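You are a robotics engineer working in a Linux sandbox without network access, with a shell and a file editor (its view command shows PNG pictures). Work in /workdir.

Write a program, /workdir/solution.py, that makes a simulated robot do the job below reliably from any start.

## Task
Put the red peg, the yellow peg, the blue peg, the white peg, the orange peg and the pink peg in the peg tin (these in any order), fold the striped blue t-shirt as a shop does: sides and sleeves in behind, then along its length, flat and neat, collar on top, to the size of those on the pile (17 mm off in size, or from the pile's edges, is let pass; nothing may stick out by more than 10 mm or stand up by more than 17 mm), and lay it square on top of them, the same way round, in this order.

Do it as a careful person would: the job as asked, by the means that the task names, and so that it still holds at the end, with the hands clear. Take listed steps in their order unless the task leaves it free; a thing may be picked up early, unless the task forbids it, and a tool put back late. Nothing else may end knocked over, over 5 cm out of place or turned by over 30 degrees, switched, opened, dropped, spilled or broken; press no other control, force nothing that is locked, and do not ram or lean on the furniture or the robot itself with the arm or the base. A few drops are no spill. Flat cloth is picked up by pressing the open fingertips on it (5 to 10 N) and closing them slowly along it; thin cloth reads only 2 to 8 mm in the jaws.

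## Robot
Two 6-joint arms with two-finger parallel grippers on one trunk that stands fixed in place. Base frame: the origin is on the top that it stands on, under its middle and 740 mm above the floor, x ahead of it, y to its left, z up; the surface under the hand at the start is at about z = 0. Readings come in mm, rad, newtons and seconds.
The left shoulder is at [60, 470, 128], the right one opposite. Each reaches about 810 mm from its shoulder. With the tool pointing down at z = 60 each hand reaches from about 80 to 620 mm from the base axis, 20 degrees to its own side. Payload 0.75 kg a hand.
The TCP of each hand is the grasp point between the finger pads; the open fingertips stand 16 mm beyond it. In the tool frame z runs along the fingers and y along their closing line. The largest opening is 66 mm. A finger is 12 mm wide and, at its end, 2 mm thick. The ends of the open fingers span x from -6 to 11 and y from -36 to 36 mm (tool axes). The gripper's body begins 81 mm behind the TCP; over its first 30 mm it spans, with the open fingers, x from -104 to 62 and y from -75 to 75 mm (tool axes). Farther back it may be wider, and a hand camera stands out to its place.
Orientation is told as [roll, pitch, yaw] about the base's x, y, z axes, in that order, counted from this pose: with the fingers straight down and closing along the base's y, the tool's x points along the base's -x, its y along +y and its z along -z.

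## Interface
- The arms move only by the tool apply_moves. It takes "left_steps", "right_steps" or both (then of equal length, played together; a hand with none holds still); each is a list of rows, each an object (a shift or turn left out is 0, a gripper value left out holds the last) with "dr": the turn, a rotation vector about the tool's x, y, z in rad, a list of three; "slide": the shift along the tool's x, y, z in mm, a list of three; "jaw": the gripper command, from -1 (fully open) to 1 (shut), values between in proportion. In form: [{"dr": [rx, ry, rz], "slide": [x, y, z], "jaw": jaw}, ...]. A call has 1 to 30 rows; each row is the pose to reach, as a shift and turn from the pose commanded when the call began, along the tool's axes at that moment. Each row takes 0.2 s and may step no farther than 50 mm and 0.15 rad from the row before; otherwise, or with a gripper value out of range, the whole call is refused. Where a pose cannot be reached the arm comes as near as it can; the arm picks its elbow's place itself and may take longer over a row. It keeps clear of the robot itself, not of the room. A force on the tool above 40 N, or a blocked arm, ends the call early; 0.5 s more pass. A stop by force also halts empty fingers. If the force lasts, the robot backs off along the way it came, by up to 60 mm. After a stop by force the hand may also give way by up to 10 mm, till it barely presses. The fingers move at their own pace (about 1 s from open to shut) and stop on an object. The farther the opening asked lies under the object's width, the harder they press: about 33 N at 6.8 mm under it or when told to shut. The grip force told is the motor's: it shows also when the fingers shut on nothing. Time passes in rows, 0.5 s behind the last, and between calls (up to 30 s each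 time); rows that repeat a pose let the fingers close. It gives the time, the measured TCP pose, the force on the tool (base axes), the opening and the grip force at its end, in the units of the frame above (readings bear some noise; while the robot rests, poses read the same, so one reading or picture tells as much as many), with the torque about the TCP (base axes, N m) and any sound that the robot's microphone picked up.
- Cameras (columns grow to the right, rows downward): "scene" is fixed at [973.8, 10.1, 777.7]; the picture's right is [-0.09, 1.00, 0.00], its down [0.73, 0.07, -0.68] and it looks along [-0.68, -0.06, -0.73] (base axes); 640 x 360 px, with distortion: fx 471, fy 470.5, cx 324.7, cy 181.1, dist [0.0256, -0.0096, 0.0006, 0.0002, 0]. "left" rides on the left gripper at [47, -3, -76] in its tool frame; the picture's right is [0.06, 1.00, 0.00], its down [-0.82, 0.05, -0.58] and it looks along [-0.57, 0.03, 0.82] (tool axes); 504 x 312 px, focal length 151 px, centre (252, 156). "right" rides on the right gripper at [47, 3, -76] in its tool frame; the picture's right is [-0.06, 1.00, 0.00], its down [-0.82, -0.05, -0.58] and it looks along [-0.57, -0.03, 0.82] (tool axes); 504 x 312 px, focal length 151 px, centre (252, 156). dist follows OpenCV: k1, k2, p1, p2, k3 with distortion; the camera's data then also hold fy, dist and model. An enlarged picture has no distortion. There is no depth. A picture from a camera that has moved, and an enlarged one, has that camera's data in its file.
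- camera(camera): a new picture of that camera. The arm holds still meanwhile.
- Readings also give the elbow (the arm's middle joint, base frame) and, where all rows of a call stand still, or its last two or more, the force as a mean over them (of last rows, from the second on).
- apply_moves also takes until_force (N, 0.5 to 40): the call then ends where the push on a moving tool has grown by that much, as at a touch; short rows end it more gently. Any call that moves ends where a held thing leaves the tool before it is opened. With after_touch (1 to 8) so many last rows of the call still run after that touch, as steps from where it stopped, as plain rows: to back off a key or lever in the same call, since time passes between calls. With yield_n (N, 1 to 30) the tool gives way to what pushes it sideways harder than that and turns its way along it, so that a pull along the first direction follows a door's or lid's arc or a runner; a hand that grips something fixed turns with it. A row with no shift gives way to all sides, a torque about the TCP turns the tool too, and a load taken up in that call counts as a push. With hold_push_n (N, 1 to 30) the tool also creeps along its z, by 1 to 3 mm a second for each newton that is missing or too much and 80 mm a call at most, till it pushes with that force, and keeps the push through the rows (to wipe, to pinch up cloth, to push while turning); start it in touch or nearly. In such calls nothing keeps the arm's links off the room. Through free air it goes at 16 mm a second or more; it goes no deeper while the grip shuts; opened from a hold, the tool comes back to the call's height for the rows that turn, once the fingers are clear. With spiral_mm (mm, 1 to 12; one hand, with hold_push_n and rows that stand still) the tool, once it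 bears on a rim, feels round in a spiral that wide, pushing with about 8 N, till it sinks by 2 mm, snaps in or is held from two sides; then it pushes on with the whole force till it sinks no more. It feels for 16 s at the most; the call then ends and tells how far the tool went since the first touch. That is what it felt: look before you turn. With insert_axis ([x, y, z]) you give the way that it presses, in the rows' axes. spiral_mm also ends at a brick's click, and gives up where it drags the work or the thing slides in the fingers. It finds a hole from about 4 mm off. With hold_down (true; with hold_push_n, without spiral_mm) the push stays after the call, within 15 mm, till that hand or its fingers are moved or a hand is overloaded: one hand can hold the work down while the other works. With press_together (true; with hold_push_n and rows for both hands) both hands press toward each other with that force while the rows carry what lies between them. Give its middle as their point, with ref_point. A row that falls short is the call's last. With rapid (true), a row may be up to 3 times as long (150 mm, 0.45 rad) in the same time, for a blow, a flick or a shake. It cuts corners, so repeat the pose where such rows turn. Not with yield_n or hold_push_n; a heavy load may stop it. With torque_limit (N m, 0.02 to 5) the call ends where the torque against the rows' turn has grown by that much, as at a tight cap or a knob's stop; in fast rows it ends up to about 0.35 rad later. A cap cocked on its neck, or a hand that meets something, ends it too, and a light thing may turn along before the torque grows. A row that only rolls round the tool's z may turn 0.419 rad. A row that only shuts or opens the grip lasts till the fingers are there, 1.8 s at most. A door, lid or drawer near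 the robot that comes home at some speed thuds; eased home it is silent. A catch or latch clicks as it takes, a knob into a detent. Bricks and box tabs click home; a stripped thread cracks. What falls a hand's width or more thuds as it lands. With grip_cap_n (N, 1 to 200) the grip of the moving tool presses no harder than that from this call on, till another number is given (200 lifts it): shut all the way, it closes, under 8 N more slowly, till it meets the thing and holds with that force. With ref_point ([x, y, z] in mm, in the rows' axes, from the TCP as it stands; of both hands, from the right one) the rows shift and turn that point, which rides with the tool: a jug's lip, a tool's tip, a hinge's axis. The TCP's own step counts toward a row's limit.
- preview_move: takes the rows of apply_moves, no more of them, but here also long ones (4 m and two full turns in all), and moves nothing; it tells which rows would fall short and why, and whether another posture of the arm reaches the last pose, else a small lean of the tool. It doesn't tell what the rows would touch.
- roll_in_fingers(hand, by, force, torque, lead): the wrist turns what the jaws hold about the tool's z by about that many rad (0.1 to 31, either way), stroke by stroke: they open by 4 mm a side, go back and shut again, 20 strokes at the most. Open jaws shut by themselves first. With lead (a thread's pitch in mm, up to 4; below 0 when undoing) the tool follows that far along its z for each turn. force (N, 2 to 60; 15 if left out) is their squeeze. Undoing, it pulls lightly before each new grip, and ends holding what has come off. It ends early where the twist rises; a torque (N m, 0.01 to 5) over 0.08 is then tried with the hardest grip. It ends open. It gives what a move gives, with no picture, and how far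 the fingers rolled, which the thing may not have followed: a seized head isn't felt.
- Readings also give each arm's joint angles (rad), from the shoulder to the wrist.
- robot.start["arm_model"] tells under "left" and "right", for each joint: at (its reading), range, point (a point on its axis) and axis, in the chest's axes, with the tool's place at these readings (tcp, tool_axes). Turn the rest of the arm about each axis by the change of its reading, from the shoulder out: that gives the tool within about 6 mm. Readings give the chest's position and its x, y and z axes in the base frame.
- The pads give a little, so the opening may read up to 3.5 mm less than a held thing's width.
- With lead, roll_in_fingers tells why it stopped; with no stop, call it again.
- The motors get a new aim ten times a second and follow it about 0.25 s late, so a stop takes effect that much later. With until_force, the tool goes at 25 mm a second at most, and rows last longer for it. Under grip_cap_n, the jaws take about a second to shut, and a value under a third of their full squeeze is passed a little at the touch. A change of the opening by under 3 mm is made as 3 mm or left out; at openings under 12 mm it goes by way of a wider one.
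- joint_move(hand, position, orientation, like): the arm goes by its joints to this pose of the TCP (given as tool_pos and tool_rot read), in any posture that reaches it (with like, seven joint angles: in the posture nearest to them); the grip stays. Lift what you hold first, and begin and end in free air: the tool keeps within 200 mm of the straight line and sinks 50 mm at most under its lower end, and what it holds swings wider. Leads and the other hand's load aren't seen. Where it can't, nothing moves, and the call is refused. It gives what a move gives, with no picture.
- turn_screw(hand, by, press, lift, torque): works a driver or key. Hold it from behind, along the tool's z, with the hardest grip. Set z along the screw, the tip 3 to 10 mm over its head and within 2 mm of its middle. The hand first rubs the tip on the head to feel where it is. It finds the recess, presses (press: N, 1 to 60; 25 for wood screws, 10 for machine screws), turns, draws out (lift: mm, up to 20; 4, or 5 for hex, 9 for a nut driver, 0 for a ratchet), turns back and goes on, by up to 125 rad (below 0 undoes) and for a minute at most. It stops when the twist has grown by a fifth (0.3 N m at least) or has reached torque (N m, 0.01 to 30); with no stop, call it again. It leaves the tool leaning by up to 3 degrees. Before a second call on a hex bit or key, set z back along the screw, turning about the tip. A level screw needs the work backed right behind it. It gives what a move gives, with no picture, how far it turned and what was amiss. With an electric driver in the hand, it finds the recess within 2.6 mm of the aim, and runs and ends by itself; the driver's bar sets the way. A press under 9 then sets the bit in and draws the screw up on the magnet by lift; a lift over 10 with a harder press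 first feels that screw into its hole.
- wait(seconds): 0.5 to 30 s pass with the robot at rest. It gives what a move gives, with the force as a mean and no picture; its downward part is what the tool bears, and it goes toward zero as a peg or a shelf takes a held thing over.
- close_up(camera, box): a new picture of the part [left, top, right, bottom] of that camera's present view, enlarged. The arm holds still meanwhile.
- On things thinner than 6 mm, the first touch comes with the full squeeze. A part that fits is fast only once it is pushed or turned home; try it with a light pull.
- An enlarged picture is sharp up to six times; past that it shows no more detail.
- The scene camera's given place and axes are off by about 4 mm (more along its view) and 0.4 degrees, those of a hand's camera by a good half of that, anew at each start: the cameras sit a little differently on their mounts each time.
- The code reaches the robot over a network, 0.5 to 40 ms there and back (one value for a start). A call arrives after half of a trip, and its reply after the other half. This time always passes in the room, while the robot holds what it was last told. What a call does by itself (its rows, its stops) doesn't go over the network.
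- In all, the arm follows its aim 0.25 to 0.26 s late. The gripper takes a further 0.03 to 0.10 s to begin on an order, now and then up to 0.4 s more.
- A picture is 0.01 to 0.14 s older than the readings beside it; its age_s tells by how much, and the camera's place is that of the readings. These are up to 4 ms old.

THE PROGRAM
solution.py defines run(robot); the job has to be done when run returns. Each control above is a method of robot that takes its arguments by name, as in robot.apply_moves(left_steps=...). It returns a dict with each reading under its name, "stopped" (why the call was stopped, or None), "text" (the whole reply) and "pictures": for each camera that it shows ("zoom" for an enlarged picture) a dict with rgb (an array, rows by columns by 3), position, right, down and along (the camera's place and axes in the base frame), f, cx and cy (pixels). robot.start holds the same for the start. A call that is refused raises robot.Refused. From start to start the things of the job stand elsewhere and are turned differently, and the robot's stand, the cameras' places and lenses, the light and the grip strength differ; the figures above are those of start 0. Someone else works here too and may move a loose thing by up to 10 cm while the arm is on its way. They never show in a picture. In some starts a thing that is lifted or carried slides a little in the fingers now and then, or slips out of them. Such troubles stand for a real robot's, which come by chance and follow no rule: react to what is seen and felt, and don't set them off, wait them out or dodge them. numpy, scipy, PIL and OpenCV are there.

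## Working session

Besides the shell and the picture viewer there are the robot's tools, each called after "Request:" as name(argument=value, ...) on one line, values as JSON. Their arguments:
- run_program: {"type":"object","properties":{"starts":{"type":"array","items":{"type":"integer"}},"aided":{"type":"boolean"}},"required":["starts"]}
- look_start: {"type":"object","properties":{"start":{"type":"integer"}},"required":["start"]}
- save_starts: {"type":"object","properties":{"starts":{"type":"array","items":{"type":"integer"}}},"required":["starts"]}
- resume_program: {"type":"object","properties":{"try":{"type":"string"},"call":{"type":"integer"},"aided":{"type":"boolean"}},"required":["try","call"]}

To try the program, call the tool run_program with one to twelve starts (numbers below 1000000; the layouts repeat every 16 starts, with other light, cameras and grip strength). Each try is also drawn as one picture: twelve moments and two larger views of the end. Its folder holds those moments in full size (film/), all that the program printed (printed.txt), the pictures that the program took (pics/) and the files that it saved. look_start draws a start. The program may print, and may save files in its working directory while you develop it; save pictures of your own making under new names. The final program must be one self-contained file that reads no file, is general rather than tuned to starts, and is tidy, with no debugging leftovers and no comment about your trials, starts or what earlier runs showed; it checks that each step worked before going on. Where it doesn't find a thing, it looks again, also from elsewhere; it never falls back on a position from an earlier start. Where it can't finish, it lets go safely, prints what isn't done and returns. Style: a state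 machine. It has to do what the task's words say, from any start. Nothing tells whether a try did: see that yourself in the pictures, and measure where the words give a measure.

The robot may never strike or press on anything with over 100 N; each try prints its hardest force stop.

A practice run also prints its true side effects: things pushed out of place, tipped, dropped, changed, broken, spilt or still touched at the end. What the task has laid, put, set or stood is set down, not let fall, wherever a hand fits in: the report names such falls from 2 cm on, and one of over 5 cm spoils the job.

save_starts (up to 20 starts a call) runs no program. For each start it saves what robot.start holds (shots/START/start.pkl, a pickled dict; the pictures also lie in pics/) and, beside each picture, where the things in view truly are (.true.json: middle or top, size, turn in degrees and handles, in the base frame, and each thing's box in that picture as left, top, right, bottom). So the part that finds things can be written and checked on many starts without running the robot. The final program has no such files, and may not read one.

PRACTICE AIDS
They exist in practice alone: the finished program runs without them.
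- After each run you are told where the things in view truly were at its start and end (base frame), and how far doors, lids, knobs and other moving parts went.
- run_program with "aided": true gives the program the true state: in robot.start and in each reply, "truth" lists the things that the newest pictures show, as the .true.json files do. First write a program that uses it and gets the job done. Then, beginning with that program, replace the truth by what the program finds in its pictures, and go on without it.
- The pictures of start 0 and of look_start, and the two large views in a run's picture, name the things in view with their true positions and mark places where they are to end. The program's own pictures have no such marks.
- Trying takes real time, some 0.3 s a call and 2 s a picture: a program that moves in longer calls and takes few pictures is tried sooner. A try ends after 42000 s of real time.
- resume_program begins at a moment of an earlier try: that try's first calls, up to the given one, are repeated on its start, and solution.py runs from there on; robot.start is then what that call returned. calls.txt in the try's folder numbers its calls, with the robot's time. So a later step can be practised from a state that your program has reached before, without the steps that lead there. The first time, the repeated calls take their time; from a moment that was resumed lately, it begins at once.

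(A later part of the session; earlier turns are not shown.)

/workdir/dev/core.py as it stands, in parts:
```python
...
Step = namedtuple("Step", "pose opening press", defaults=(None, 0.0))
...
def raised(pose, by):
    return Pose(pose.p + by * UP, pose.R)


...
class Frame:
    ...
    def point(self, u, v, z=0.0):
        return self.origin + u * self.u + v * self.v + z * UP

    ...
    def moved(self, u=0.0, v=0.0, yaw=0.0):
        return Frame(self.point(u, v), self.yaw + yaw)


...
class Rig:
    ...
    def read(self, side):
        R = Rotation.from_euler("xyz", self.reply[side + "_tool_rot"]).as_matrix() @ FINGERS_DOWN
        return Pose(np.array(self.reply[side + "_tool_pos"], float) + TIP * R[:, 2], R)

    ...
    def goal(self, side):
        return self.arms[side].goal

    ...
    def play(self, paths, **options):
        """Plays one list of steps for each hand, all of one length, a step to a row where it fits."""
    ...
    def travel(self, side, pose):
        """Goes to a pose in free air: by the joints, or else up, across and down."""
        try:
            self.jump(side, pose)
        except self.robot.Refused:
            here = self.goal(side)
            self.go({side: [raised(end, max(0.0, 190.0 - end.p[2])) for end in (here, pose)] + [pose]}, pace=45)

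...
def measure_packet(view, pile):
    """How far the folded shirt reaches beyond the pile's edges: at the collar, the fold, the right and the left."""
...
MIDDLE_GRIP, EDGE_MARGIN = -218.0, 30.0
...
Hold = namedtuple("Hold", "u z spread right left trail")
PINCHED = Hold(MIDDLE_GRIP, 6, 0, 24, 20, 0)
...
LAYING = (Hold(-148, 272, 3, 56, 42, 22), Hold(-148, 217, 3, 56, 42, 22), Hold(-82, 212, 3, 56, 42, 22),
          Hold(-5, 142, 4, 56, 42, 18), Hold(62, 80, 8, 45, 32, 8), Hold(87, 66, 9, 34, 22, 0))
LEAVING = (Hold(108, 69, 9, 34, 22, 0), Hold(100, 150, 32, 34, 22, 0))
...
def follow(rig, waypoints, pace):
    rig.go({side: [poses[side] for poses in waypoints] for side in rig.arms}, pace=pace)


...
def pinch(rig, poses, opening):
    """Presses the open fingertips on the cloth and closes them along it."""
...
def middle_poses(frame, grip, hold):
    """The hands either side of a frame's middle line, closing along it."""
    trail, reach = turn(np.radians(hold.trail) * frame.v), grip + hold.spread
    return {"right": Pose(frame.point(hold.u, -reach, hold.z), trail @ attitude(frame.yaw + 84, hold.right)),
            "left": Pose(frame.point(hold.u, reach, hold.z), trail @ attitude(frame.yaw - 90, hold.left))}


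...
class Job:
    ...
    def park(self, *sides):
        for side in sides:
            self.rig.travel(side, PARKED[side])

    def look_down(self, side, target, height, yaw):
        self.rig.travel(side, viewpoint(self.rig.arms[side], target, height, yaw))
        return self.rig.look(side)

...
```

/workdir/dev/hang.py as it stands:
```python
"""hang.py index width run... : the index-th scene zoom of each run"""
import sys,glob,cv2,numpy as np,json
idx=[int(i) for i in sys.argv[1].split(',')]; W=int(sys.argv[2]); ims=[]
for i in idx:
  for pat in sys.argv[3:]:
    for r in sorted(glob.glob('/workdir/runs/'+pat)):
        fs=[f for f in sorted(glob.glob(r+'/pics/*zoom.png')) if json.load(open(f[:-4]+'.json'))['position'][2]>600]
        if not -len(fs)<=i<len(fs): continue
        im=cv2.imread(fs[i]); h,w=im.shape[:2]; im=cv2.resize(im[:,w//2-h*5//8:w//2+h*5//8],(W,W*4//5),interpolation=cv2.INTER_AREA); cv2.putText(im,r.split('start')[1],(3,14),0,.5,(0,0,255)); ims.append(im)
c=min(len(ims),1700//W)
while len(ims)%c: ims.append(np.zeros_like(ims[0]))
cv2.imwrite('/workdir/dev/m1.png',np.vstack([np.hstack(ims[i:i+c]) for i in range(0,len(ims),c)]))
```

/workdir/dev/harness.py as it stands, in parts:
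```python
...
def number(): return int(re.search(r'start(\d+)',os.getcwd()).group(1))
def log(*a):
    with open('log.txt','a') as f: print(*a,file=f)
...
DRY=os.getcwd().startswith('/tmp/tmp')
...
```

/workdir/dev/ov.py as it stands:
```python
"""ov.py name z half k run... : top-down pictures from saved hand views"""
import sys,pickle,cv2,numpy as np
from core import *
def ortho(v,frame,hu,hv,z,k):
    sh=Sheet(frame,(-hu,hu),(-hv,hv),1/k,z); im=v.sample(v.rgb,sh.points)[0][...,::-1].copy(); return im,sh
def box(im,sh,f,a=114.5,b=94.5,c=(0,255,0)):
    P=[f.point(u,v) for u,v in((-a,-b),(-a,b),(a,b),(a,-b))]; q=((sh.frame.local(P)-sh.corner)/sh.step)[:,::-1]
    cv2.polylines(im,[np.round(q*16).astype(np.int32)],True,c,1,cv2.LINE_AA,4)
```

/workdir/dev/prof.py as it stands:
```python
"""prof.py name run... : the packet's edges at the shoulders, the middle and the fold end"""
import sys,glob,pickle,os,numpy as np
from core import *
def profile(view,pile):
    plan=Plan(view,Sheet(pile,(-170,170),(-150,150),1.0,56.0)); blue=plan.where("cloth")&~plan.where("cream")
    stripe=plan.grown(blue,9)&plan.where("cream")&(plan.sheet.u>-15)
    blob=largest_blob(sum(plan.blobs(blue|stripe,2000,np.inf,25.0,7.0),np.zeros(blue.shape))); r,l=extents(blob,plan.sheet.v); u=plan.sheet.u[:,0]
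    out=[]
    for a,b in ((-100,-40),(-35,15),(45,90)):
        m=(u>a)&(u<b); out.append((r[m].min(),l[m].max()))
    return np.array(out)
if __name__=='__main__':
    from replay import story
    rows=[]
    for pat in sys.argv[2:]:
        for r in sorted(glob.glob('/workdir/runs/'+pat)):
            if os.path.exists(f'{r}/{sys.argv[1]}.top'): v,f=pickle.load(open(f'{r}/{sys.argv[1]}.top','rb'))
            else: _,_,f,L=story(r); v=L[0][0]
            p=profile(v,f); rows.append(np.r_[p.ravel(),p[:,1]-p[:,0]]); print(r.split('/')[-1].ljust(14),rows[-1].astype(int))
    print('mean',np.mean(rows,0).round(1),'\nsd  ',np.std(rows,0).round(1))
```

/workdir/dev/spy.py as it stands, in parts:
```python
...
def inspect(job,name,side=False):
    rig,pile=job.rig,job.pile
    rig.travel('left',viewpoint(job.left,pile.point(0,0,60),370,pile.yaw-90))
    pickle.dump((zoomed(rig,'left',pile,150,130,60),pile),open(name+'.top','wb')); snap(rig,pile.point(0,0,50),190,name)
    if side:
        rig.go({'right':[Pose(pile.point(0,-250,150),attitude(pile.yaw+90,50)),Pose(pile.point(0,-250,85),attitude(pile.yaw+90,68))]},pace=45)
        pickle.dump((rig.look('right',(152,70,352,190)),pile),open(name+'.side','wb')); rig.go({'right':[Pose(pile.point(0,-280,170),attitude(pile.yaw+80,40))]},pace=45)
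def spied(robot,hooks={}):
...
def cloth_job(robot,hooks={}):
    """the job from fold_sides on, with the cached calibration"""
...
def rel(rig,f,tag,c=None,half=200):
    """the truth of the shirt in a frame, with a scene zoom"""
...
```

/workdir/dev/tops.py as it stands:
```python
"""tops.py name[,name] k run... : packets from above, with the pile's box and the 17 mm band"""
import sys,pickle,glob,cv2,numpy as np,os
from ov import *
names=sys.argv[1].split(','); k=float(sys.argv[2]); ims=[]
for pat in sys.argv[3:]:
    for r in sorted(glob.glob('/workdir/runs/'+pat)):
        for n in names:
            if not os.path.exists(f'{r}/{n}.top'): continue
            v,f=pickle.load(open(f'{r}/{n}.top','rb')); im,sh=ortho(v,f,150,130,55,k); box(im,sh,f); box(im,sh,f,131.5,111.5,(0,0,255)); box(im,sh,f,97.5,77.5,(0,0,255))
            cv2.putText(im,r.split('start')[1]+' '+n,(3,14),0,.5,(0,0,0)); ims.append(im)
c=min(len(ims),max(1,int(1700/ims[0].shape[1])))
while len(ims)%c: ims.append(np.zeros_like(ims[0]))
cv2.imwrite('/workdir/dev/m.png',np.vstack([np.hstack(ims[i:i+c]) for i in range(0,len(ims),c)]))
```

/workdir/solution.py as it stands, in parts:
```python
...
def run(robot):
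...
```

```bash
cd /workdir/dev; cat > stages.py <<'E'
"""stages.py run... : sleeve tips, hem corners and shoulder corners, stage by stage"""
import sys,glob,re,ast,numpy as np
for pat in sys.argv[1:]:
  for r in sorted(glob.glob('/workdir/runs/'+pat)):
    L=open(r+'/log.txt').read(); var=re.search(r'variant (.*)',L); rows=[]
    for m in re.finditer(r'  R (\S+) top (\S+) own (.*) neck (.*) cor (.*)',L):
        own,neck,cor=(np.array(ast.literal_eval(m.group(i))) for i in (3,4,5)); rows.append((m.group(1),own,neck,cor))
    f=lambda g:' '.join(f'{g(o,n,c):4d}' for _,o,n,c in rows)
    print(r.split('start')[1].rjust(4),var and var.group(1),'| Rtip',f(lambda o,n,c:o[3,1]-n[1]),'| Ltip',f(lambda o,n,c:o[2,1]-n[1]),'| neck',f(lambda o,n,c:n[1]),'| hems',f(lambda o,n,c:(o[0,1]+o[1,1])//2))
print([t for t,*_ in rows])
E
python3 stages.py '026*' | sort -k2,2; python3 stages.py '029*' | cut -c1-200
```

```text
['l0', 'l1', 'l2', 'l3', 'hang', 'p0', 'p3']
   2 A | Rtip   65   67   59   45   43   39   39 | Ltip  -81  -79  -14  -17  -12    1    3 | neck   -2   -2    0    6    6    3    1 | hems  -15  -12  -17   -7   -2    1    0
   8 A | Rtip   73   75   73   69   67   69   67 | Ltip  -70  -64   23   20   23   23   23 | neck   -6   -7  -12   -7   -6   -9  -10 | hems  -13  -10  -13   -7   -4   -6   -8
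  10 A | Rtip   69   69   62   63   63   52   53 | Ltip  -68  -67   -6   -5    3  -11   -5 | neck   -6   -5   -4   -9  -13    3   -1 | hems  -19  -19  -23  -11   -6    1    1
  11 A | Rtip   72   74    3    1    0   -2   -2 | Ltip  -68  -65  -25  -22  -30  -30  -27 | neck   -1   -2    7   11   12   -4   -7 | hems   -5   -7   -1   -5   -4  -17  -19
   3 B | Rtip   70   67   63   62   60   56   54 | Ltip  -77  -78   -1    2    2  -10  -11 | neck   -7    1   -1   -4    0    5    5 | hems  -12  -12  -15  -14   -6  -14  -16
   5 B | Rtip   76   73   73   75   72   72   70 | Ltip  -70  -73   -3   -2    8   14   12 | neck   -9   -4  -11  -12  -13  -14  -13 | hems  -18  -22  -25  -10   -5    4    4
   7 B | Rtip   69   69   65   65   62   63   61 | Ltip  -73  -73  -11   -3   -2   14   14 | neck   -4   -2    2   -2    1   -7   -7 | hems   -6   -6    3   -2   -3   -7   -8
  12 B | Rtip   67   64   68   72   66   58   59 | Ltip  -72  -73    5    7    9   -2    0 | neck   -6   -6  -18  -23  -10   -4   -6 | hems  -51  -48  -44  -24   -7   -6   -8
   4 C | Rtip   64   65   39   40   36   32   31 | Ltip  -80  -78  -22  -22  -15  -19  -19 | neck    3    3   14   12   10   -2   -3 | hems  -14  -15  -17  -19  -12  -20  -21
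   9 C | Rtip   67   68   71   71   68   75   74 | Ltip  -79  -77   10   15   20   28   28 | neck    4    3  -14  -16  -12  -17  -18 | hems   -5  -10  -18    3   11   13   12
  13 C | Rtip   76   79   75   75   77   75   73 | Ltip  -61  -60   -6    0    6   23   22 | neck  -14  -14  -16  -19  -22  -22  -21 | hems  -19  -21  -21  -16   -9   -6   -5
  14 C | Rtip   71   72   36   37   30   24   24 | Ltip  -74  -71   -2   -7    0    0    0 | neck    1    2    7    7    5    0   -1 | hems   -7   -3   -7  -12   -4  -14  -14
1008 0 2 | Rtip  -26  -63   35   25 | Ltip   20 -157  -49  -28 | neck -127  108  -22   23 | hems -136   49  -10   20
1009 0 5 | Rtip  -15  -19   76   64 | Ltip   10 -164  -67   -9 | neck -129  105   -6    6 | hems -122   68   -1   -8
1010 42 5 | Rtip  -22  -28   69   66 | Ltip    5 -180  -87    8 | neck -122  107   -2    3 | hems -152   51   -8   15
1012 0 5 | Rtip  -25  -36   67   60 | Ltip   13 -186  -88  -17 | neck -123  114    2    6 | hems -124   65   -9  -15
1016 0 2 | Rtip  -13  -25   61   49 | Ltip    4 -176  -85   -4 | neck -125  102   -2    3 | hems -119   71   -6    0
1017 0 5 | Rtip  -14  -28   72   69 | Ltip    6 -170  -72   14 | neck -119  112   -3   -8 | hems -127   66   -4   -1
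1018 42 2 | Rtip  -21  -38   90   83 | Ltip   26 -124   14   91 | neck -127  110  -38  -45 | hems -136   80   12   15
1019 42 2 | Rtip  -27  -27   67   63 | Ltip   11 -175  -83   -5 | neck -121  106    0    6 | hems -129   65   -6   -4
1022 42 5 | Rtip  -10  -32   67   45 | Ltip   16 -180  -85  -34 | neck -122  111    1    8 | hems -133   61   -6    4
1023 42 5 | Rtip   -4  -31   87   75 | Ltip   27 -168  -50   -9 | neck -130  120  -13  -10 | hems -145   64    1   12
  12 42 2 | Rtip  -12  -18   71   69 | Ltip   21 -163  -78    6 | neck -133   94   -7  -12 | hems -137   55  -11  -12
   3 0 2 | Rtip  -16  -26   60   29 | Ltip    2 -179  -96  -41 | neck -123  102    3   28 | hems -128   66   -9   -8
['up', 'over', 's0', 'p3']
```

```bash
cd /workdir/dev; cat > ../solution.py <<'E'
import sys; sys.path.insert(0,'/workdir/dev')
from spy import *
STARTS={3:'E',1018:'E',1016:'E',1008:'E',1022:'E',1009:'E',1010:'S',1012:'S',1019:'S',1023:'S',12:'S',1021:'S'}
U=MIDDLE_GRIP
@guarded
def run(robot):
    var=STARTS[number()]; log('variant',var)
    def fold(job):
        rig,strip,pile=job.rig,job.strip.frame,job.pile; mid=strip.moved(U)
        P=lambda f,*h:middle_poses(f,grip,Hold(*h))
        if var=='E':
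            grip=59.; poses=middle_poses(strip,grip,PINCHED); rig.travel('left',raised(poses['left'],150)); pinch(rig,poses,50.); rel(rig,mid,'l0',mid.point(0,0,40),260)
            L=[P(strip,*h) for h in ((U,20,2,28,24,0),(U-3,55,3,56,52,-5),(U-8,95,3,64,60,-10),(U-22,170,3,64,60,-15),(U-30,255,3,60,52,-10))]
            for i,w in enumerate((L[:3],L[3:4],L[4:])):
                follow(rig,w,30); rel(rig,mid,f'l{i+1}',mid.point(-60,0,110),220)
            laying,leaving=([middle_poses(pile,grip,h) for h in holds] for holds in (LAYING,LEAVING))
            follow(rig,laying[:1],30); rel(rig,pile,'hang',pile.point(-148,0,150),200)
            follow(rig,laying[1:],20); rig.play({s:[Step(rig.goal(s),50.)] for s in rig.arms}); follow(rig,leaving,14)
        else:
            grip=61.; poses=P(strip,-392,6,0,40,32,0); rig.travel('left',raised(poses['left'],150)); pinch(rig,poses,40.); rel(rig,mid,'l0',mid.point(0,0,40),260)
            follow(rig,[P(strip,*h) for h in ((-392,20,2,40,32,0),(-380,70,3,44,36,0),(-335,175,3,50,42,0))],30); rel(rig,mid,'l1',mid.point(-60,0,110),260)
            follow(rig,[P(strip,*h) for h in ((-270,310,3,56,48,0),(-250,450,3,62,52,0))],30); rel(rig,mid,'l3',mid.point(-30,0,230),300)
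            follow(rig,[P(pile,-140,455,3,74,52,0),P(pile,-140,405,3,72,52,0)],30); rel(rig,pile,'hang',pile.point(-140,0,220),300)
            follow(rig,[P(pile,*h) for h in ((-90,405,3,72,52,5),(-25,392,3,72,52,10),(125,240,3,66,46,10))],22); rel(rig,pile,'turn',pile.point(20,0,130),220)
            follow(rig,[P(pile,*h) for h in ((20,130,3,50,38,-5),(-40,78,4,40,30,-5),(-56,64,4,36,26,0))],20)
            rig.play({s:[Step(rig.goal(s),44.)] for s in rig.arms}); follow(rig,[P(pile,-66,68,6,36,26,0),P(pile,-60,150,30,36,26,0)],14)
        job.park('right'); inspect(job,'p0',True); rel(rig,pile,'p0')
        log(measure_packet(job.look_down('left',pile.point(0,0,60),370,pile.yaw-90),pile))
        raise SystemExit
    hooks={'fold_onto_pile':fold}
    job=cloth_job(robot,hooks) if DRY else spied(robot,hooks)
    try: job.run()
    except SystemExit: pass
E
python3 dry.py 3 1018 1010 12 1021 2>&1 | tail -30; cat dry2.py | head -20
```

```text
3 ok 54 calls 88 s 14 pics /tmp/tmpx0nwzwbr_start3
1018 ok 54 calls 88 s 14 pics /tmp/tmpmo9hq6g__start1018
1010 ok 54 calls 91 s 14 pics /tmp/tmp79gchsmc_start1010
12 ok 54 calls 91 s 14 pics /tmp/tmpud5xine9_start12
1021 ok 54 calls 91 s 14 pics /tmp/tmpyz7x2ewk_start1021
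"""reach check of the cloth moves on every layout, with the truth for pictures"""
import sys,os,tempfile,pickle
sys.argv=sys.argv[:1]; exec(open('/workdir/dev/dry.py').read())
from core import *
H=[(391,589,-7),(316,586,30),(396,592,19),(387,627,31),(362,616,11),(351,577,-27),(388,586,-24),(480,472,7),(370,608,20),(419,562,33),(408,571,8),(309,608,-6),(354,540,16),(423,569,18),(449,590,2),(307,586,-11)]
for n in range(16):
    f=Fake(n); job=Job(f); rig=job.rig
    job.shirt=Frame(*[(s.origin,s.yaw) for s in [Frame(*pickle.load(open(f'/workdir/dev/cache/{n}.pkl','rb'))[0])]][0])
    t=[t for t in f.truth if t['name']=='peg tin']; job.tin=Frame(t[0]['centre'],t[0]['yaw']+90) if t else Frame((200,-200),0)
    core.locate_open_shirt=lambda v,m=0:job.shirt; core.measure_strip=lambda v,p:Strip(p,430,176); core.measure_packet=lambda *a:np.zeros(4)
    job.pile=Frame(H[n],H[n][2]); job.sight_pile=lambda:None
    pp=core.pinch; core.pinch=lambda rig,P,o:(print('  ',n,{s:(p.p.round().tolist(),round(np.degrees(np.arccos(min(1,-p.R[2,2])))),round(bearing(p.R[:,1])-90)) for s,p in P.items()}) if o==40 else 0,pp(rig,P,o))
    st=job.fold_sides
    while st: st=st()
    core.pinch=pp; print(n,job.to_do,round(f.t),job.strip.frame.origin)
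```

Request:
run_program(starts=[3,1018,1016,1008,1022,1009,1010,1012,1019,1023,12,1021], aided=true)

```text
start 3: the program ran to its end; ended at 267 s after 195 calls; force stops 0; side effects: wl pile was pushed out of place; picture: runs/031_start3/film.png
truly, at the start (base frame, mm): peg middle [566.0, -247.0, 8.0], turned -76.0 degrees; tin top [292.0, -224.0, 4.0], turned 122.0 degrees; peg middle [570.0, -87.0, 8.0], turned -101.0 degrees; peg middle [511.0, -267.0, 8.0], turned 86.0 degrees; peg middle [516.0, -79.0, 8.0], turned 103.0 degrees; peg middle [426.0, -243.0, 8.0], turned -91.0 degrees; peg middle [427.0, -23.0, 8.0], turned 80.0 degrees; striped blue t-shirt middle [334.0, 200.0, 2.0], its own corners (two of the hem, then the upper outer ends) [[565.0, 33.0, 2.0], [566.0, 366.0, 2.0], [219.0, 452.0, 3.0], [219.0, -52.0, 3.0]], the middle of its top edge [131.0, 200.0, 2.0], 100% lying open; peg tin middle [292.0, -224.0, 25.0], turned 122.0 degrees
truly, at the end (base frame, mm): peg middle [269.0, -226.0, 12.0], turned -54.0 degrees; tin top [284.0, -216.0, 4.0], turned 126.0 degrees; peg middle [269.0, -199.0, 29.0], turned -143.0 degrees; peg middle [317.0, -190.0, 12.0], turned 126.0 degrees; peg middle [294.0, -230.0, 29.0], turned 38.0 degrees; peg middle [247.0, -241.0, 12.0], turned -54.0 degrees; peg middle [293.0, -210.0, 12.0], turned 124.0 degrees; striped blue t-shirt middle [269.0, 238.0, 54.0], its own corners (two of the hem, then the upper outer ends) [[164.0, 194.0, 49.0], [180.0, 279.0, 52.0], [220.0, 219.0, 50.0], [176.0, 237.0, 48.0]], the middle of its top edge [162.0, 253.0, 43.0], 29% lying open; peg tin middle [284.0, -216.0, 25.0], turned 126.0 degrees; folded cream t-shirt middle [269.0, 239.0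, 31.0], turned 88.0 degrees; folded red t-shirt middle [274.0, 237.0, 10.0], turned 89.0 degrees
pick_peg: the blue peg was not caught

start 1018: the program ran to its end; ended at 249 s after 178 calls; force stops 0; side effects: wl pile was pushed out of place; picture: runs/031_start1018/film.png
truly, at the start (base frame, mm): peg middle [565.0, -211.0, 8.0], turned 87.0 degrees; tin top [200.0, -184.0, 4.0], turned 89.0 degrees; peg middle [546.0, -28.0, 8.0], turned 98.0 degrees; peg middle [505.0, -253.0, 8.0], turned 81.0 degrees; peg middle [525.0, -141.0, 8.0], turned 88.0 degrees; peg middle [338.0, -148.0, 8.0], turned -105.0 degrees; peg middle [446.0, -47.0, 8.0], turned 68.0 degrees; striped blue t-shirt middle [334.0, 200.0, 2.0], its own corners (two of the hem, then the upper outer ends) [[565.0, 33.0, 2.0], [566.0, 366.0, 2.0], [219.0, 452.0, 3.0], [219.0, -52.0, 3.0]], the middle of its top edge [131.0, 200.0, 2.0], 100% lying open; peg tin middle [200.0, -184.0, 25.0], turned 89.0 degrees
truly, at the end (base frame, mm): peg middle [186.0, -184.0, 12.0], turned 90.0 degrees; tin top [200.0, -184.0, 4.0], turned 89.0 degrees; peg middle [201.0, -162.0, 29.0], turned 0.0 degrees; peg middle [243.0, -183.0, 12.0], turned 91.0 degrees; peg middle [215.0, -182.0, 12.0], turned 90.0 degrees; peg middle [158.0, -182.0, 12.0], turned -90.0 degrees; peg middle [199.0, -203.0, 29.0], turned -2.0 degrees; striped blue t-shirt middle [274.0, 223.0, 56.0], its own corners (two of the hem, then the upper outer ends) [[181.0, 191.0, 47.0], [183.0, 254.0, 49.0], [218.0, 251.0, 52.0], [212.0, 277.0, 63.0]], the middle of its top edge [165.0, 214.0, 43.0], 27% lying open; peg tin middle [200.0, -184.0, 25.0], turned 89.0 degrees; folded cream t-shirt middle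 [270.0, 226.0, 31.0], turned 88.0 degrees; folded red t-shirt middle [274.0, 223.0, 10.0], turned 88.0 degrees

start 1016: the program ran to its end; ended at 280 s after 207 calls; force stops 0; side effects: wl pile was pushed out of place; picture: runs/031_start1016/film.png
truly, at the start (base frame, mm): peg middle [578.0, -233.0, 8.0], turned -96.0 degrees; tin top [223.0, -184.0, 4.0], turned 65.0 degrees; peg middle [573.0, -118.0, 8.0], turned 10.0 degrees; peg middle [514.0, -232.0, 8.0], turned 73.0 degrees; peg middle [383.0, -81.0, 8.0], turned 101.0 degrees; peg middle [366.0, -192.0, 8.0], turned -80.0 degrees; peg middle [479.0, -96.0, 8.0], turned 62.0 degrees; striped blue t-shirt middle [334.0, 200.0, 2.0], its own corners (two of the hem, then the upper outer ends) [[565.0, 33.0, 2.0], [566.0, 366.0, 2.0], [219.0, 452.0, 3.0], [219.0, -52.0, 3.0]], the middle of its top edge [131.0, 200.0, 2.0], 100% lying open; peg tin middle [223.0, -184.0, 25.0], turned 65.0 degrees
truly, at the end (base frame, mm): peg middle [213.0, -200.0, 29.0], turned 156.0 degrees; tin top [223.0, -184.0, 4.0], turned 65.0 degrees; peg middle [242.0, -171.0, 29.0], turned -26.0 degrees; peg middle [263.0, -201.0, 12.0], turned 65.0 degrees; peg middle [185.0, -165.0, 12.0], turned -114.0 degrees; striped blue t-shirt middle [275.0, 239.0, 54.0], its own corners (two of the hem, then the upper outer ends) [[185.0, 189.0, 50.0], [169.0, 303.0, 49.0], [213.0, 244.0, 47.0], [214.0, 279.0, 56.0]], the middle of its top edge [166.0, 244.0, 43.0], 28% lying open; peg tin middle [223.0, -184.0, 25.0], turned 65.0 degrees; folded cream t-shirt middle [270.0, 239.0, 31.0], turned 89.0 degrees; folded red t-shirt middle [273.0, 234.0, 10.0], turned 89.0 degrees
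pick_peg: the red peg was not caught
find_pegs: seen neither in the tin nor on the table: blue

start 1008: the program ran to its end; ended at 248 s after 178 calls; force stops 0; side effects: wl pile was pushed out of place; picture: runs/031_start1008/film.png
truly, at the start (base frame, mm): peg middle [577.0, -238.0, 8.0], turned -145.0 degrees; tin top [216.0, -165.0, 4.0], turned 92.0 degrees; peg middle [515.0, -13.0, 8.0], turned -68.0 degrees; peg middle [398.0, -289.0, 8.0], turned 73.0 degrees; peg middle [399.0, -114.0, 8.0], turned 79.0 degrees; peg middle [506.0, -268.0, 8.0], turned -100.0 degrees; peg middle [341.0, -158.0, 8.0], turned 75.0 degrees; striped blue t-shirt middle [334.0, 200.0, 2.0], its own corners (two of the hem, then the upper outer ends) [[565.0, 33.0, 2.0], [566.0, 366.0, 2.0], [219.0, 452.0, 3.0], [219.0, -52.0, 3.0]], the middle of its top edge [131.0, 200.0, 2.0], 100% lying open; peg tin middle [216.0, -165.0, 25.0], turned 92.0 degrees
truly, at the end (base frame, mm): peg middle [212.0, -186.0, 29.0], turned -178.0 degrees; tin top [211.0, -165.0, 4.0], turned 92.0 degrees; peg middle [226.0, -142.0, 29.0], turned -177.0 degrees; peg middle [168.0, -168.0, 12.0], turned 91.0 degrees; peg middle [226.0, -163.0, 12.0], turned 92.0 degrees; peg middle [196.0, -167.0, 12.0], turned -89.0 degrees; peg middle [255.0, -161.0, 12.0], turned 93.0 degrees; striped blue t-shirt middle [276.0, 242.0, 55.0], its own corners (two of the hem, then the upper outer ends) [[182.0, 183.0, 52.0], [176.0, 301.0, 51.0], [216.0, 264.0, 47.0], [226.0, 289.0, 61.0]], the middle of its top edge [165.0, 249.0, 44.0], 29% lying open; peg tin middle [211.0, -165.0, 25.0], turned 92.0 degrees; folded cream t-shirt middle [271.0, 236.0, 31.0], turned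 90.0 degrees; folded red t-shirt middle [268.0, 235.0, 10.0], turned 90.0 degrees

start 1022: the program ran to its end; ended at 259 s after 184 calls; force stops 0; side effects: wl pile was pushed out of place; picture: runs/031_start1022/film.png
truly, at the start (base frame, mm): peg middle [586.0, -254.0, 8.0], turned 96.0 degrees; tin top [265.0, -208.0, 4.0], turned 89.0 degrees; peg middle [555.0, -114.0, 8.0], turned -105.0 degrees; peg middle [406.0, -143.0, 8.0], turned 89.0 degrees; peg middle [504.0, -50.0, 8.0], turned 85.0 degrees; peg middle [469.0, -236.0, 8.0], turned -108.0 degrees; peg middle [446.0, -15.0, 8.0], turned 87.0 degrees; striped blue t-shirt middle [334.0, 200.0, 2.0], its own corners (two of the hem, then the upper outer ends) [[565.0, 33.0, 2.0], [566.0, 366.0, 2.0], [219.0, 452.0, 3.0], [219.0, -52.0, 3.0]], the middle of its top edge [131.0, 200.0, 2.0], 100% lying open; peg tin middle [265.0, -208.0, 25.0], turned 89.0 degrees
truly, at the end (base frame, mm): peg middle [249.0, -207.0, 12.0], turned 89.0 degrees; tin top [265.0, -208.0, 4.0], turned 89.0 degrees; peg middle [265.0, -188.0, 29.0], turned 179.0 degrees; peg middle [308.0, -207.0, 12.0], turned 89.0 degrees; peg middle [266.0, -228.0, 29.0], turned -2.0 degrees; peg middle [222.0, -206.0, 12.0], turned -91.0 degrees; peg middle [279.0, -207.0, 12.0], turned 89.0 degrees; striped blue t-shirt middle [280.0, 235.0, 54.0], its own corners (two of the hem, then the upper outer ends) [[189.0, 202.0, 55.0], [186.0, 254.0, 53.0], [216.0, 223.0, 47.0], [209.0, 267.0, 58.0]], the middle of its top edge [172.0, 226.0, 46.0], 27% lying open; peg tin middle [265.0, -208.0, 25.0], turned 89.0 degrees; folded cream t-shirt middle [275.0, 238.0, 31.0], turned 90.0 degrees;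 folded red t-shirt middle [277.0, 232.0, 10.0], turned 91.0 degrees

start 1009: the program ran to its end; ended at 256 s after 180 calls; force stops 0; side effects: wl pile was pushed out of place; picture: runs/031_start1009/film.png
truly, at the start (base frame, mm): peg middle [572.0, -274.0, 8.0], turned -136.0 degrees; tin top [210.0, -227.0, 4.0], turned 117.0 degrees; peg middle [491.0, -62.0, 8.0], turned -113.0 degrees; peg middle [496.0, -305.0, 8.0], turned 96.0 degrees; peg middle [402.0, -191.0, 8.0], turned 99.0 degrees; peg middle [364.0, -312.0, 8.0], turned -119.0 degrees; peg middle [467.0, -206.0, 8.0], turned 84.0 degrees; striped blue t-shirt middle [313.0, 146.0, 2.0], its own corners (two of the hem, then the upper outer ends) [[542.0, -24.0, 2.0], [547.0, 309.0, 2.0], [202.0, 400.0, 3.0], [195.0, -105.0, 3.0]], the middle of its top edge [110.0, 149.0, 2.0], 100% lying open; peg tin middle [210.0, -227.0, 25.0], turned 117.0 degrees
truly, at the end (base frame, mm): peg middle [218.0, -246.0, 29.0], turned -153.0 degrees; tin top [210.0, -227.0, 4.0], turned 117.0 degrees; peg middle [200.0, -212.0, 29.0], turned -152.0 degrees; peg middle [195.0, -236.0, 12.0], turned 114.0 degrees; peg middle [248.0, -209.0, 12.0], turned 117.0 degrees; peg middle [172.0, -249.0, 12.0], turned -65.0 degrees; peg middle [222.0, -223.0, 12.0], turned 119.0 degrees; striped blue t-shirt middle [273.0, 240.0, 55.0], its own corners (two of the hem, then the upper outer ends) [[173.0, 208.0, 53.0], [173.0, 264.0, 51.0], [204.0, 225.0, 51.0], [238.0, 302.0, 59.0]], the middle of its top edge [164.0, 233.0, 50.0], 27% lying open; peg tin middle [210.0, -227.0, 25.0], turned 117.0 degrees; folded cream t-shirt middle [263.0, 240.0, 31.0], turned 89.0 degrees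; folded red t-shirt middle [265.0, 234.0, 10.0], turned 89.0 degrees

start 1010: the program ran to its end; ended at 257 s after 181 calls; force stops 0; side effects: wl pile was pushed out of place; picture: runs/031_start1010/film.png
truly, at the start (base frame, mm): peg middle [560.0, -265.0, 8.0], turned 81.0 degrees; tin top [279.0, -174.0, 4.0], turned 126.0 degrees; peg middle [465.0, -18.0, 8.0], turned -86.0 degrees; peg middle [567.0, -147.0, 8.0], turned 63.0 degrees; peg middle [502.0, -179.0, 8.0], turned 75.0 degrees; peg middle [431.0, -256.0, 8.0], turned -88.0 degrees; peg middle [439.0, -115.0, 8.0], turned 91.0 degrees; striped blue t-shirt middle [334.0, 200.0, 2.0], its own corners (two of the hem, then the upper outer ends) [[565.0, 33.0, 2.0], [566.0, 366.0, 2.0], [219.0, 452.0, 3.0], [219.0, -52.0, 3.0]], the middle of its top edge [131.0, 200.0, 2.0], 100% lying open; peg tin middle [279.0, -174.0, 25.0], turned 126.0 degrees
truly, at the end (base frame, mm): peg middle [289.0, -166.0, 12.0], turned 127.0 degrees; tin top [279.0, -174.0, 4.0], turned 126.0 degrees; peg middle [264.0, -157.0, 29.0], turned -145.0 degrees; peg middle [288.0, -189.0, 29.0], turned 36.0 degrees; peg middle [265.0, -185.0, 12.0], turned 126.0 degrees; peg middle [244.0, -201.0, 12.0], turned -55.0 degrees; peg middle [315.0, -150.0, 12.0], turned 124.0 degrees; striped blue t-shirt middle [288.0, 241.0, 55.0], its own corners (two of the hem, then the upper outer ends) [[162.0, 257.0, 43.0], [194.0, 296.0, 43.0], [328.0, 215.0, 59.0], [353.0, 95.0, 11.0]], the middle of its top edge [252.0, 251.0, 54.0], 30% lying open; peg tin middle [279.0, -174.0, 25.0], turned 126.0 degrees; folded cream t-shirt middle [272.0, 233.0, 31.0], turned 88.0 degrees; folded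 red t-shirt middle [276.0, 227.0, 10.0], turned 88.0 degrees

start 1012: the program ran to its end; ended at 262 s after 186 calls; force stops 0; side effects: wl pile was pushed out of place; picture: runs/031_start1012/film.png
truly, at the start (base frame, mm): peg middle [558.0, -262.0, 8.0], turned 71.0 degrees; tin top [201.0, -198.0, 4.0], turned 83.0 degrees; peg middle [564.0, -126.0, 8.0], turned -116.0 degrees; peg middle [385.0, -116.0, 8.0], turned 99.0 degrees; peg middle [525.0, -28.0, 8.0], turned 93.0 degrees; peg middle [412.0, -292.0, 8.0], turned -109.0 degrees; peg middle [460.0, -41.0, 8.0], turned 93.0 degrees; striped blue t-shirt middle [334.0, 200.0, 2.0], its own corners (two of the hem, then the upper outer ends) [[565.0, 33.0, 2.0], [566.0, 366.0, 2.0], [219.0, 452.0, 3.0], [219.0, -52.0, 3.0]], the middle of its top edge [131.0, 200.0, 2.0], 100% lying open; peg tin middle [201.0, -198.0, 25.0], turned 83.0 degrees
truly, at the end (base frame, mm): peg middle [188.0, -198.0, 12.0], turned 86.0 degrees; tin top [201.0, -202.0, 4.0], turned 85.0 degrees; peg middle [199.0, -219.0, 29.0], turned 175.0 degrees; peg middle [247.0, -204.0, 12.0], turned 85.0 degrees; peg middle [210.0, -179.0, 29.0], turned -5.0 degrees; peg middle [160.0, -197.0, 12.0], turned -95.0 degrees; peg middle [219.0, -202.0, 12.0], turned 86.0 degrees; striped blue t-shirt middle [300.0, 241.0, 55.0], its own corners (two of the hem, then the upper outer ends) [[174.0, 181.0, 43.0], [201.0, 332.0, 33.0], [334.0, 221.0, 58.0], [315.0, 269.0, 58.0]], the middle of its top edge [253.0, 248.0, 53.0], 29% lying open; peg tin middle [201.0, -202.0, 25.0], turned 85.0 degrees; folded cream t-shirt middle [281.0, 234.0, 31.0], turned 89.0 degrees; folded red t-shirt middle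 [279.0, 228.0, 10.0], turned 89.0 degrees

start 1019: the program ran to its end; ended at 252 s after 180 calls; force stops 0; side effects: wl pile was pushed out of place; picture: runs/031_start1019/film.png
truly, at the start (base frame, mm): peg middle [548.0, -251.0, 8.0], turned -93.0 degrees; tin top [293.0, -233.0, 4.0], turned 61.0 degrees; peg middle [555.0, -116.0, 8.0], turned -101.0 degrees; peg middle [501.0, -251.0, 8.0], turned 81.0 degrees; peg middle [507.0, -151.0, 8.0], turned 97.0 degrees; peg middle [450.0, -288.0, 8.0], turned -87.0 degrees; peg middle [392.0, -59.0, 8.0], turned 69.0 degrees; striped blue t-shirt middle [334.0, 200.0, 2.0], its own corners (two of the hem, then the upper outer ends) [[565.0, 33.0, 2.0], [566.0, 366.0, 2.0], [219.0, 452.0, 3.0], [219.0, -52.0, 3.0]], the middle of its top edge [131.0, 200.0, 2.0], 100% lying open; peg tin middle [293.0, -233.0, 25.0], turned 61.0 degrees
truly, at the end (base frame, mm): peg middle [307.0, -240.0, 12.0], turned -119.0 degrees; tin top [293.0, -233.0, 4.0], turned 61.0 degrees; peg middle [302.0, -215.0, 29.0], turned 152.0 degrees; peg middle [331.0, -252.0, 12.0], turned 62.0 degrees; peg middle [285.0, -249.0, 29.0], turned -31.0 degrees; peg middle [258.0, -212.0, 12.0], turned -120.0 degrees; peg middle [282.0, -226.0, 12.0], turned 62.0 degrees; striped blue t-shirt middle [276.0, 229.0, 54.0], its own corners (two of the hem, then the upper outer ends) [[192.0, 112.0, 3.0], [149.0, 301.0, 14.0], [333.0, 267.0, 67.0], [334.0, 210.0, 46.0]], the middle of its top edge [219.0, 223.0, 47.0], 32% lying open; peg tin middle [293.0, -233.0, 25.0], turned 61.0 degrees; folded cream t-shirt middle [273.0, 232.0, 31.0], turned 100.0 degrees; folded red t-shirt middle [261.0, 219.0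, 10.0], turned 99.0 degrees

start 1023: the program ran to its end; ended at 278 s after 197 calls; force stops 0; side effects: wl pile was pushed out of place; picture: runs/031_start1023/film.png
truly, at the start (base frame, mm): peg middle [569.0, -291.0, 8.0], turned 51.0 degrees; tin top [174.0, -209.0, 4.0], turned 83.0 degrees; peg middle [570.0, -152.0, 8.0], turned -90.0 degrees; peg middle [395.0, -225.0, 8.0], turned 74.0 degrees; peg middle [516.0, -72.0, 8.0], turned 88.0 degrees; peg middle [406.0, -329.0, 8.0], turned -52.0 degrees; peg middle [465.0, -195.0, 8.0], turned 98.0 degrees; striped blue t-shirt middle [334.0, 150.0, 2.0], its own corners (two of the hem, then the upper outer ends) [[565.0, -17.0, 2.0], [566.0, 316.0, 2.0], [219.0, 402.0, 3.0], [219.0, -102.0, 3.0]], the middle of its top edge [131.0, 150.0, 2.0], 100% lying open; peg tin middle [174.0, -209.0, 25.0], turned 83.0 degrees
truly, at the end (base frame, mm): peg middle [187.0, -212.0, 12.0], turned 83.0 degrees; tin top [174.0, -209.0, 4.0], turned 83.0 degrees; peg middle [185.0, -231.0, 29.0], turned 172.0 degrees; peg middle [216.0, -214.0, 12.0], turned 80.0 degrees; peg middle [176.0, -188.0, 29.0], turned -8.0 degrees; peg middle [131.0, -203.0, 12.0], turned 84.0 degrees; peg middle [159.0, -207.0, 12.0], turned 83.0 degrees; striped blue t-shirt middle [289.0, 236.0, 51.0], its own corners (two of the hem, then the upper outer ends) [[178.0, 136.0, 13.0], [167.0, 334.0, 2.0], [356.0, 274.0, 47.0], [334.0, 249.0, 53.0]], the middle of its top edge [201.0, 228.0, 47.0], 34% lying open; peg tin middle [174.0, -209.0, 25.0], turned 83.0 degrees; folded cream t-shirt middle [280.0, 237.0, 31.0], turned 90.0 degrees; folded red t-shirt middle [269.0, 233.0, 10.0], turned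 91.0 degrees
pick_peg: the pink peg was not caught

start 12: the program ran to its end; ended at 265 s after 183 calls; force stops 0; side effects: wl pile was pushed out of place; picture: runs/031_start12/film.png
truly, at the start (base frame, mm): peg middle [578.0, -381.0, 8.0], turned 97.0 degrees; tin top [244.0, -294.0, 4.0], turned 93.0 degrees; peg middle [569.0, -241.0, 8.0], turned -92.0 degrees; peg middle [377.0, -272.0, 8.0], turned 120.0 degrees; peg middle [512.0, -274.0, 8.0], turned 120.0 degrees; peg middle [462.0, -386.0, 8.0], turned -113.0 degrees; peg middle [406.0, -155.0, 8.0], turned 101.0 degrees; striped blue t-shirt middle [334.0, 100.0, 2.0], its own corners (two of the hem, then the upper outer ends) [[565.0, -67.0, 2.0], [566.0, 266.0, 2.0], [219.0, 352.0, 3.0], [219.0, -152.0, 3.0]], the middle of its top edge [131.0, 100.0, 2.0], 100% lying open; folded cream t-shirt middle [354.0, 540.0, 31.0], turned 106.0 degrees; peg tin middle [244.0, -294.0, 25.0], turned 93.0 degrees; folded red t-shirt middle [345.0, 529.0, 10.0], turned 104.0 degrees
truly, at the end (base frame, mm): peg middle [245.0, -316.0, 29.0], turned 1.0 degrees; tin top [244.0, -294.0, 4.0], turned 93.0 degrees; peg middle [241.0, -275.0, 29.0], turned -177.0 degrees; peg middle [199.0, -298.0, 12.0], turned 92.0 degrees; peg middle [258.0, -296.0, 12.0], turned -87.0 degrees; peg middle [285.0, -294.0, 12.0], turned -86.0 degrees; peg middle [228.0, -295.0, 12.0], turned 92.0 degrees; striped blue t-shirt middle [290.0, 241.0, 46.0], its own corners (two of the hem, then the upper outer ends) [[160.0, 186.0, 33.0], [192.0, 331.0, 26.0], [324.0, 329.0, 50.0], [360.0, 78.0, 1.0]], the middle of its top edge [237.0, 244.0, 47.0], 35% lying open; peg tin middle [244.0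, -294.0, 25.0], turned 93.0 degrees; folded cream t-shirt middle [279.0, 235.0, 31.0], turned 90.0 degrees; folded red t-shirt middle [277.0, 234.0, 10.0], turned 90.0 degrees

start 1021: the program ran to its end; ended at 281 s after 189 calls; force stops 0; side effects: wl pile was pushed out of place; picture: runs/031_start1021/film.png
truly, at the start (base frame, mm): peg middle [611.0, -312.0, 8.0], turned 79.0 degrees; tin top [357.0, -237.0, 4.0], turned 78.0 degrees; peg middle [536.0, -67.0, 8.0], turned -113.0 degrees; peg middle [562.0, -327.0, 8.0], turned 84.0 degrees; peg middle [624.0, -85.0, 8.0], turned 70.0 degrees; peg middle [571.0, -206.0, 8.0], turned -116.0 degrees; peg middle [485.0, -77.0, 8.0], turned 92.0 degrees; striped blue t-shirt middle [407.0, 142.0, 2.0], its own corners (two of the hem, then the upper outer ends) [[642.0, -20.0, 2.0], [635.0, 313.0, 2.0], [288.0, 392.0, 2.0], [297.0, -113.0, 3.0]], the middle of its top edge [204.0, 138.0, 2.0], 100% lying open; peg tin middle [357.0, -237.0, 25.0], turned 78.0 degrees
truly, at the end (base frame, mm): peg middle [399.0, -246.0, 12.0], turned 79.0 degrees; tin top [357.0, -237.0, 4.0], turned 78.0 degrees; peg middle [364.0, -260.0, 29.0], turned 167.0 degrees; peg middle [313.0, -227.0, 12.0], turned 79.0 degrees; peg middle [362.0, -215.0, 29.0], turned -12.0 degrees; peg middle [342.0, -234.0, 12.0], turned -103.0 degrees; peg middle [371.0, -239.0, 12.0], turned 79.0 degrees; striped blue t-shirt middle [287.0, 239.0, 55.0], its own corners (two of the hem, then the upper outer ends) [[187.0, 173.0, 44.0], [185.0, 323.0, 24.0], [339.0, 243.0, 58.0], [373.0, 122.0, 23.0]], the middle of its top edge [224.0, 235.0, 56.0], 32% lying open; peg tin middle [357.0, -237.0, 25.0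], turned 78.0 degrees; folded cream t-shirt middle [279.0, 231.0, 31.0], turned 88.0 degrees; folded red t-shirt middle [275.0, 229.0, 10.0], turned 88.0 degrees
```

```bash
cd /workdir/dev; python3 stages.py '031*' | sort -k2,2 | grep ' E '; python3 prof.py p0 031_start3 031_start1018 031_start1016 031_start1008 031_start1022 031_start1009; python3 tops.py p0 0.9 '031*'; python3 hang.py -7,-6,-5,-4 400 031_start1010 031_start1012 031_start1023 031_start1019; grep -h measure_strip ../runs/031*/log.txt
```

```text
   3 E | Rtip   72   70   46   15   -4  -15 | Ltip  -75  -75  -16  -22  -33  -33 | neck   -5    8   17   12   17    9 | hems  -10    1   22    9   -1   -7
1008 E | Rtip   64   61   59   60   45   39 | Ltip  -78  -80   -5    5   12   14 | neck   -1    4   -2   -2    7   12 | hems  -15  -18  -22   -8   -3    5
1009 E | Rtip   74   73   71   73   72   70 | Ltip  -66  -66   -3    1    0   -8 | neck    2   -2   -7  -11   -9   -5 | hems   -3    1   -5  -12   -7   -2
1016 E | Rtip   67   65   66   63   47   35 | Ltip  -82  -80   -1    4   10    0 | neck    0    3   -4   -2   -1    4 | hems  -13   -9  -15   -2    4    6
1018 E | Rtip   76   79   66   67   66   64 | Ltip  -70  -64   16   21   27   38 | neck   -9  -10   -2   -6   -6  -14 | hems   -6   -2    1   -1    1   -6
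1022 E | Rtip   77   75   68   67   52   41 | Ltip  -71  -73  -21  -10   -5   -4 | neck   -7   -4    5    0    7  -10 | hems   -2    7   10    4    8   -8
031_start3     [-109  102 -106   98  -90   93  211  204  183]
031_start1018  [-100   85  -98   88  -91   86  185  186  177]
031_start1016  [-105  101  -99   97  -91   90  206  196  181]
031_start1008  [-98 112 -92 108 -91  97 210 200 188]
031_start1022  [-110   92 -105   92  -89   88  202  197  177]
031_start1009  [-96 102 -93 101 -97  92 198 194 189]
mean [-103.    99.   -98.8   97.3  -91.5   91.   202.   196.2  182.5] 
sd   [5.4 8.5 5.3 6.4 2.6 3.6 8.8 5.6 4.8]
    measure_strip (548,40,-0) 419.5 171.0
    measure_strip (548,38,-1) 423.0 171.0
    measure_strip (554,36,-1) 422.0 164.0
    measure_strip (553,41,0) 423.0 165.0
    measure_strip (550,36,-1) 420.0 170.0
    measure_strip (553,32,-2) 422.0 163.0
    measure_strip (551,36,-1) 419.0 169.0
    measure_strip (548,39,-1) 425.0 167.0
    measure_strip (548,38,-1) 423.0 171.0
    measure_strip (550,39,-1) 423.0 171.0
    measure_strip (549,39,-1) 421.0 176.0
    measure_strip (555,41,-1) 422.5 164.5
```

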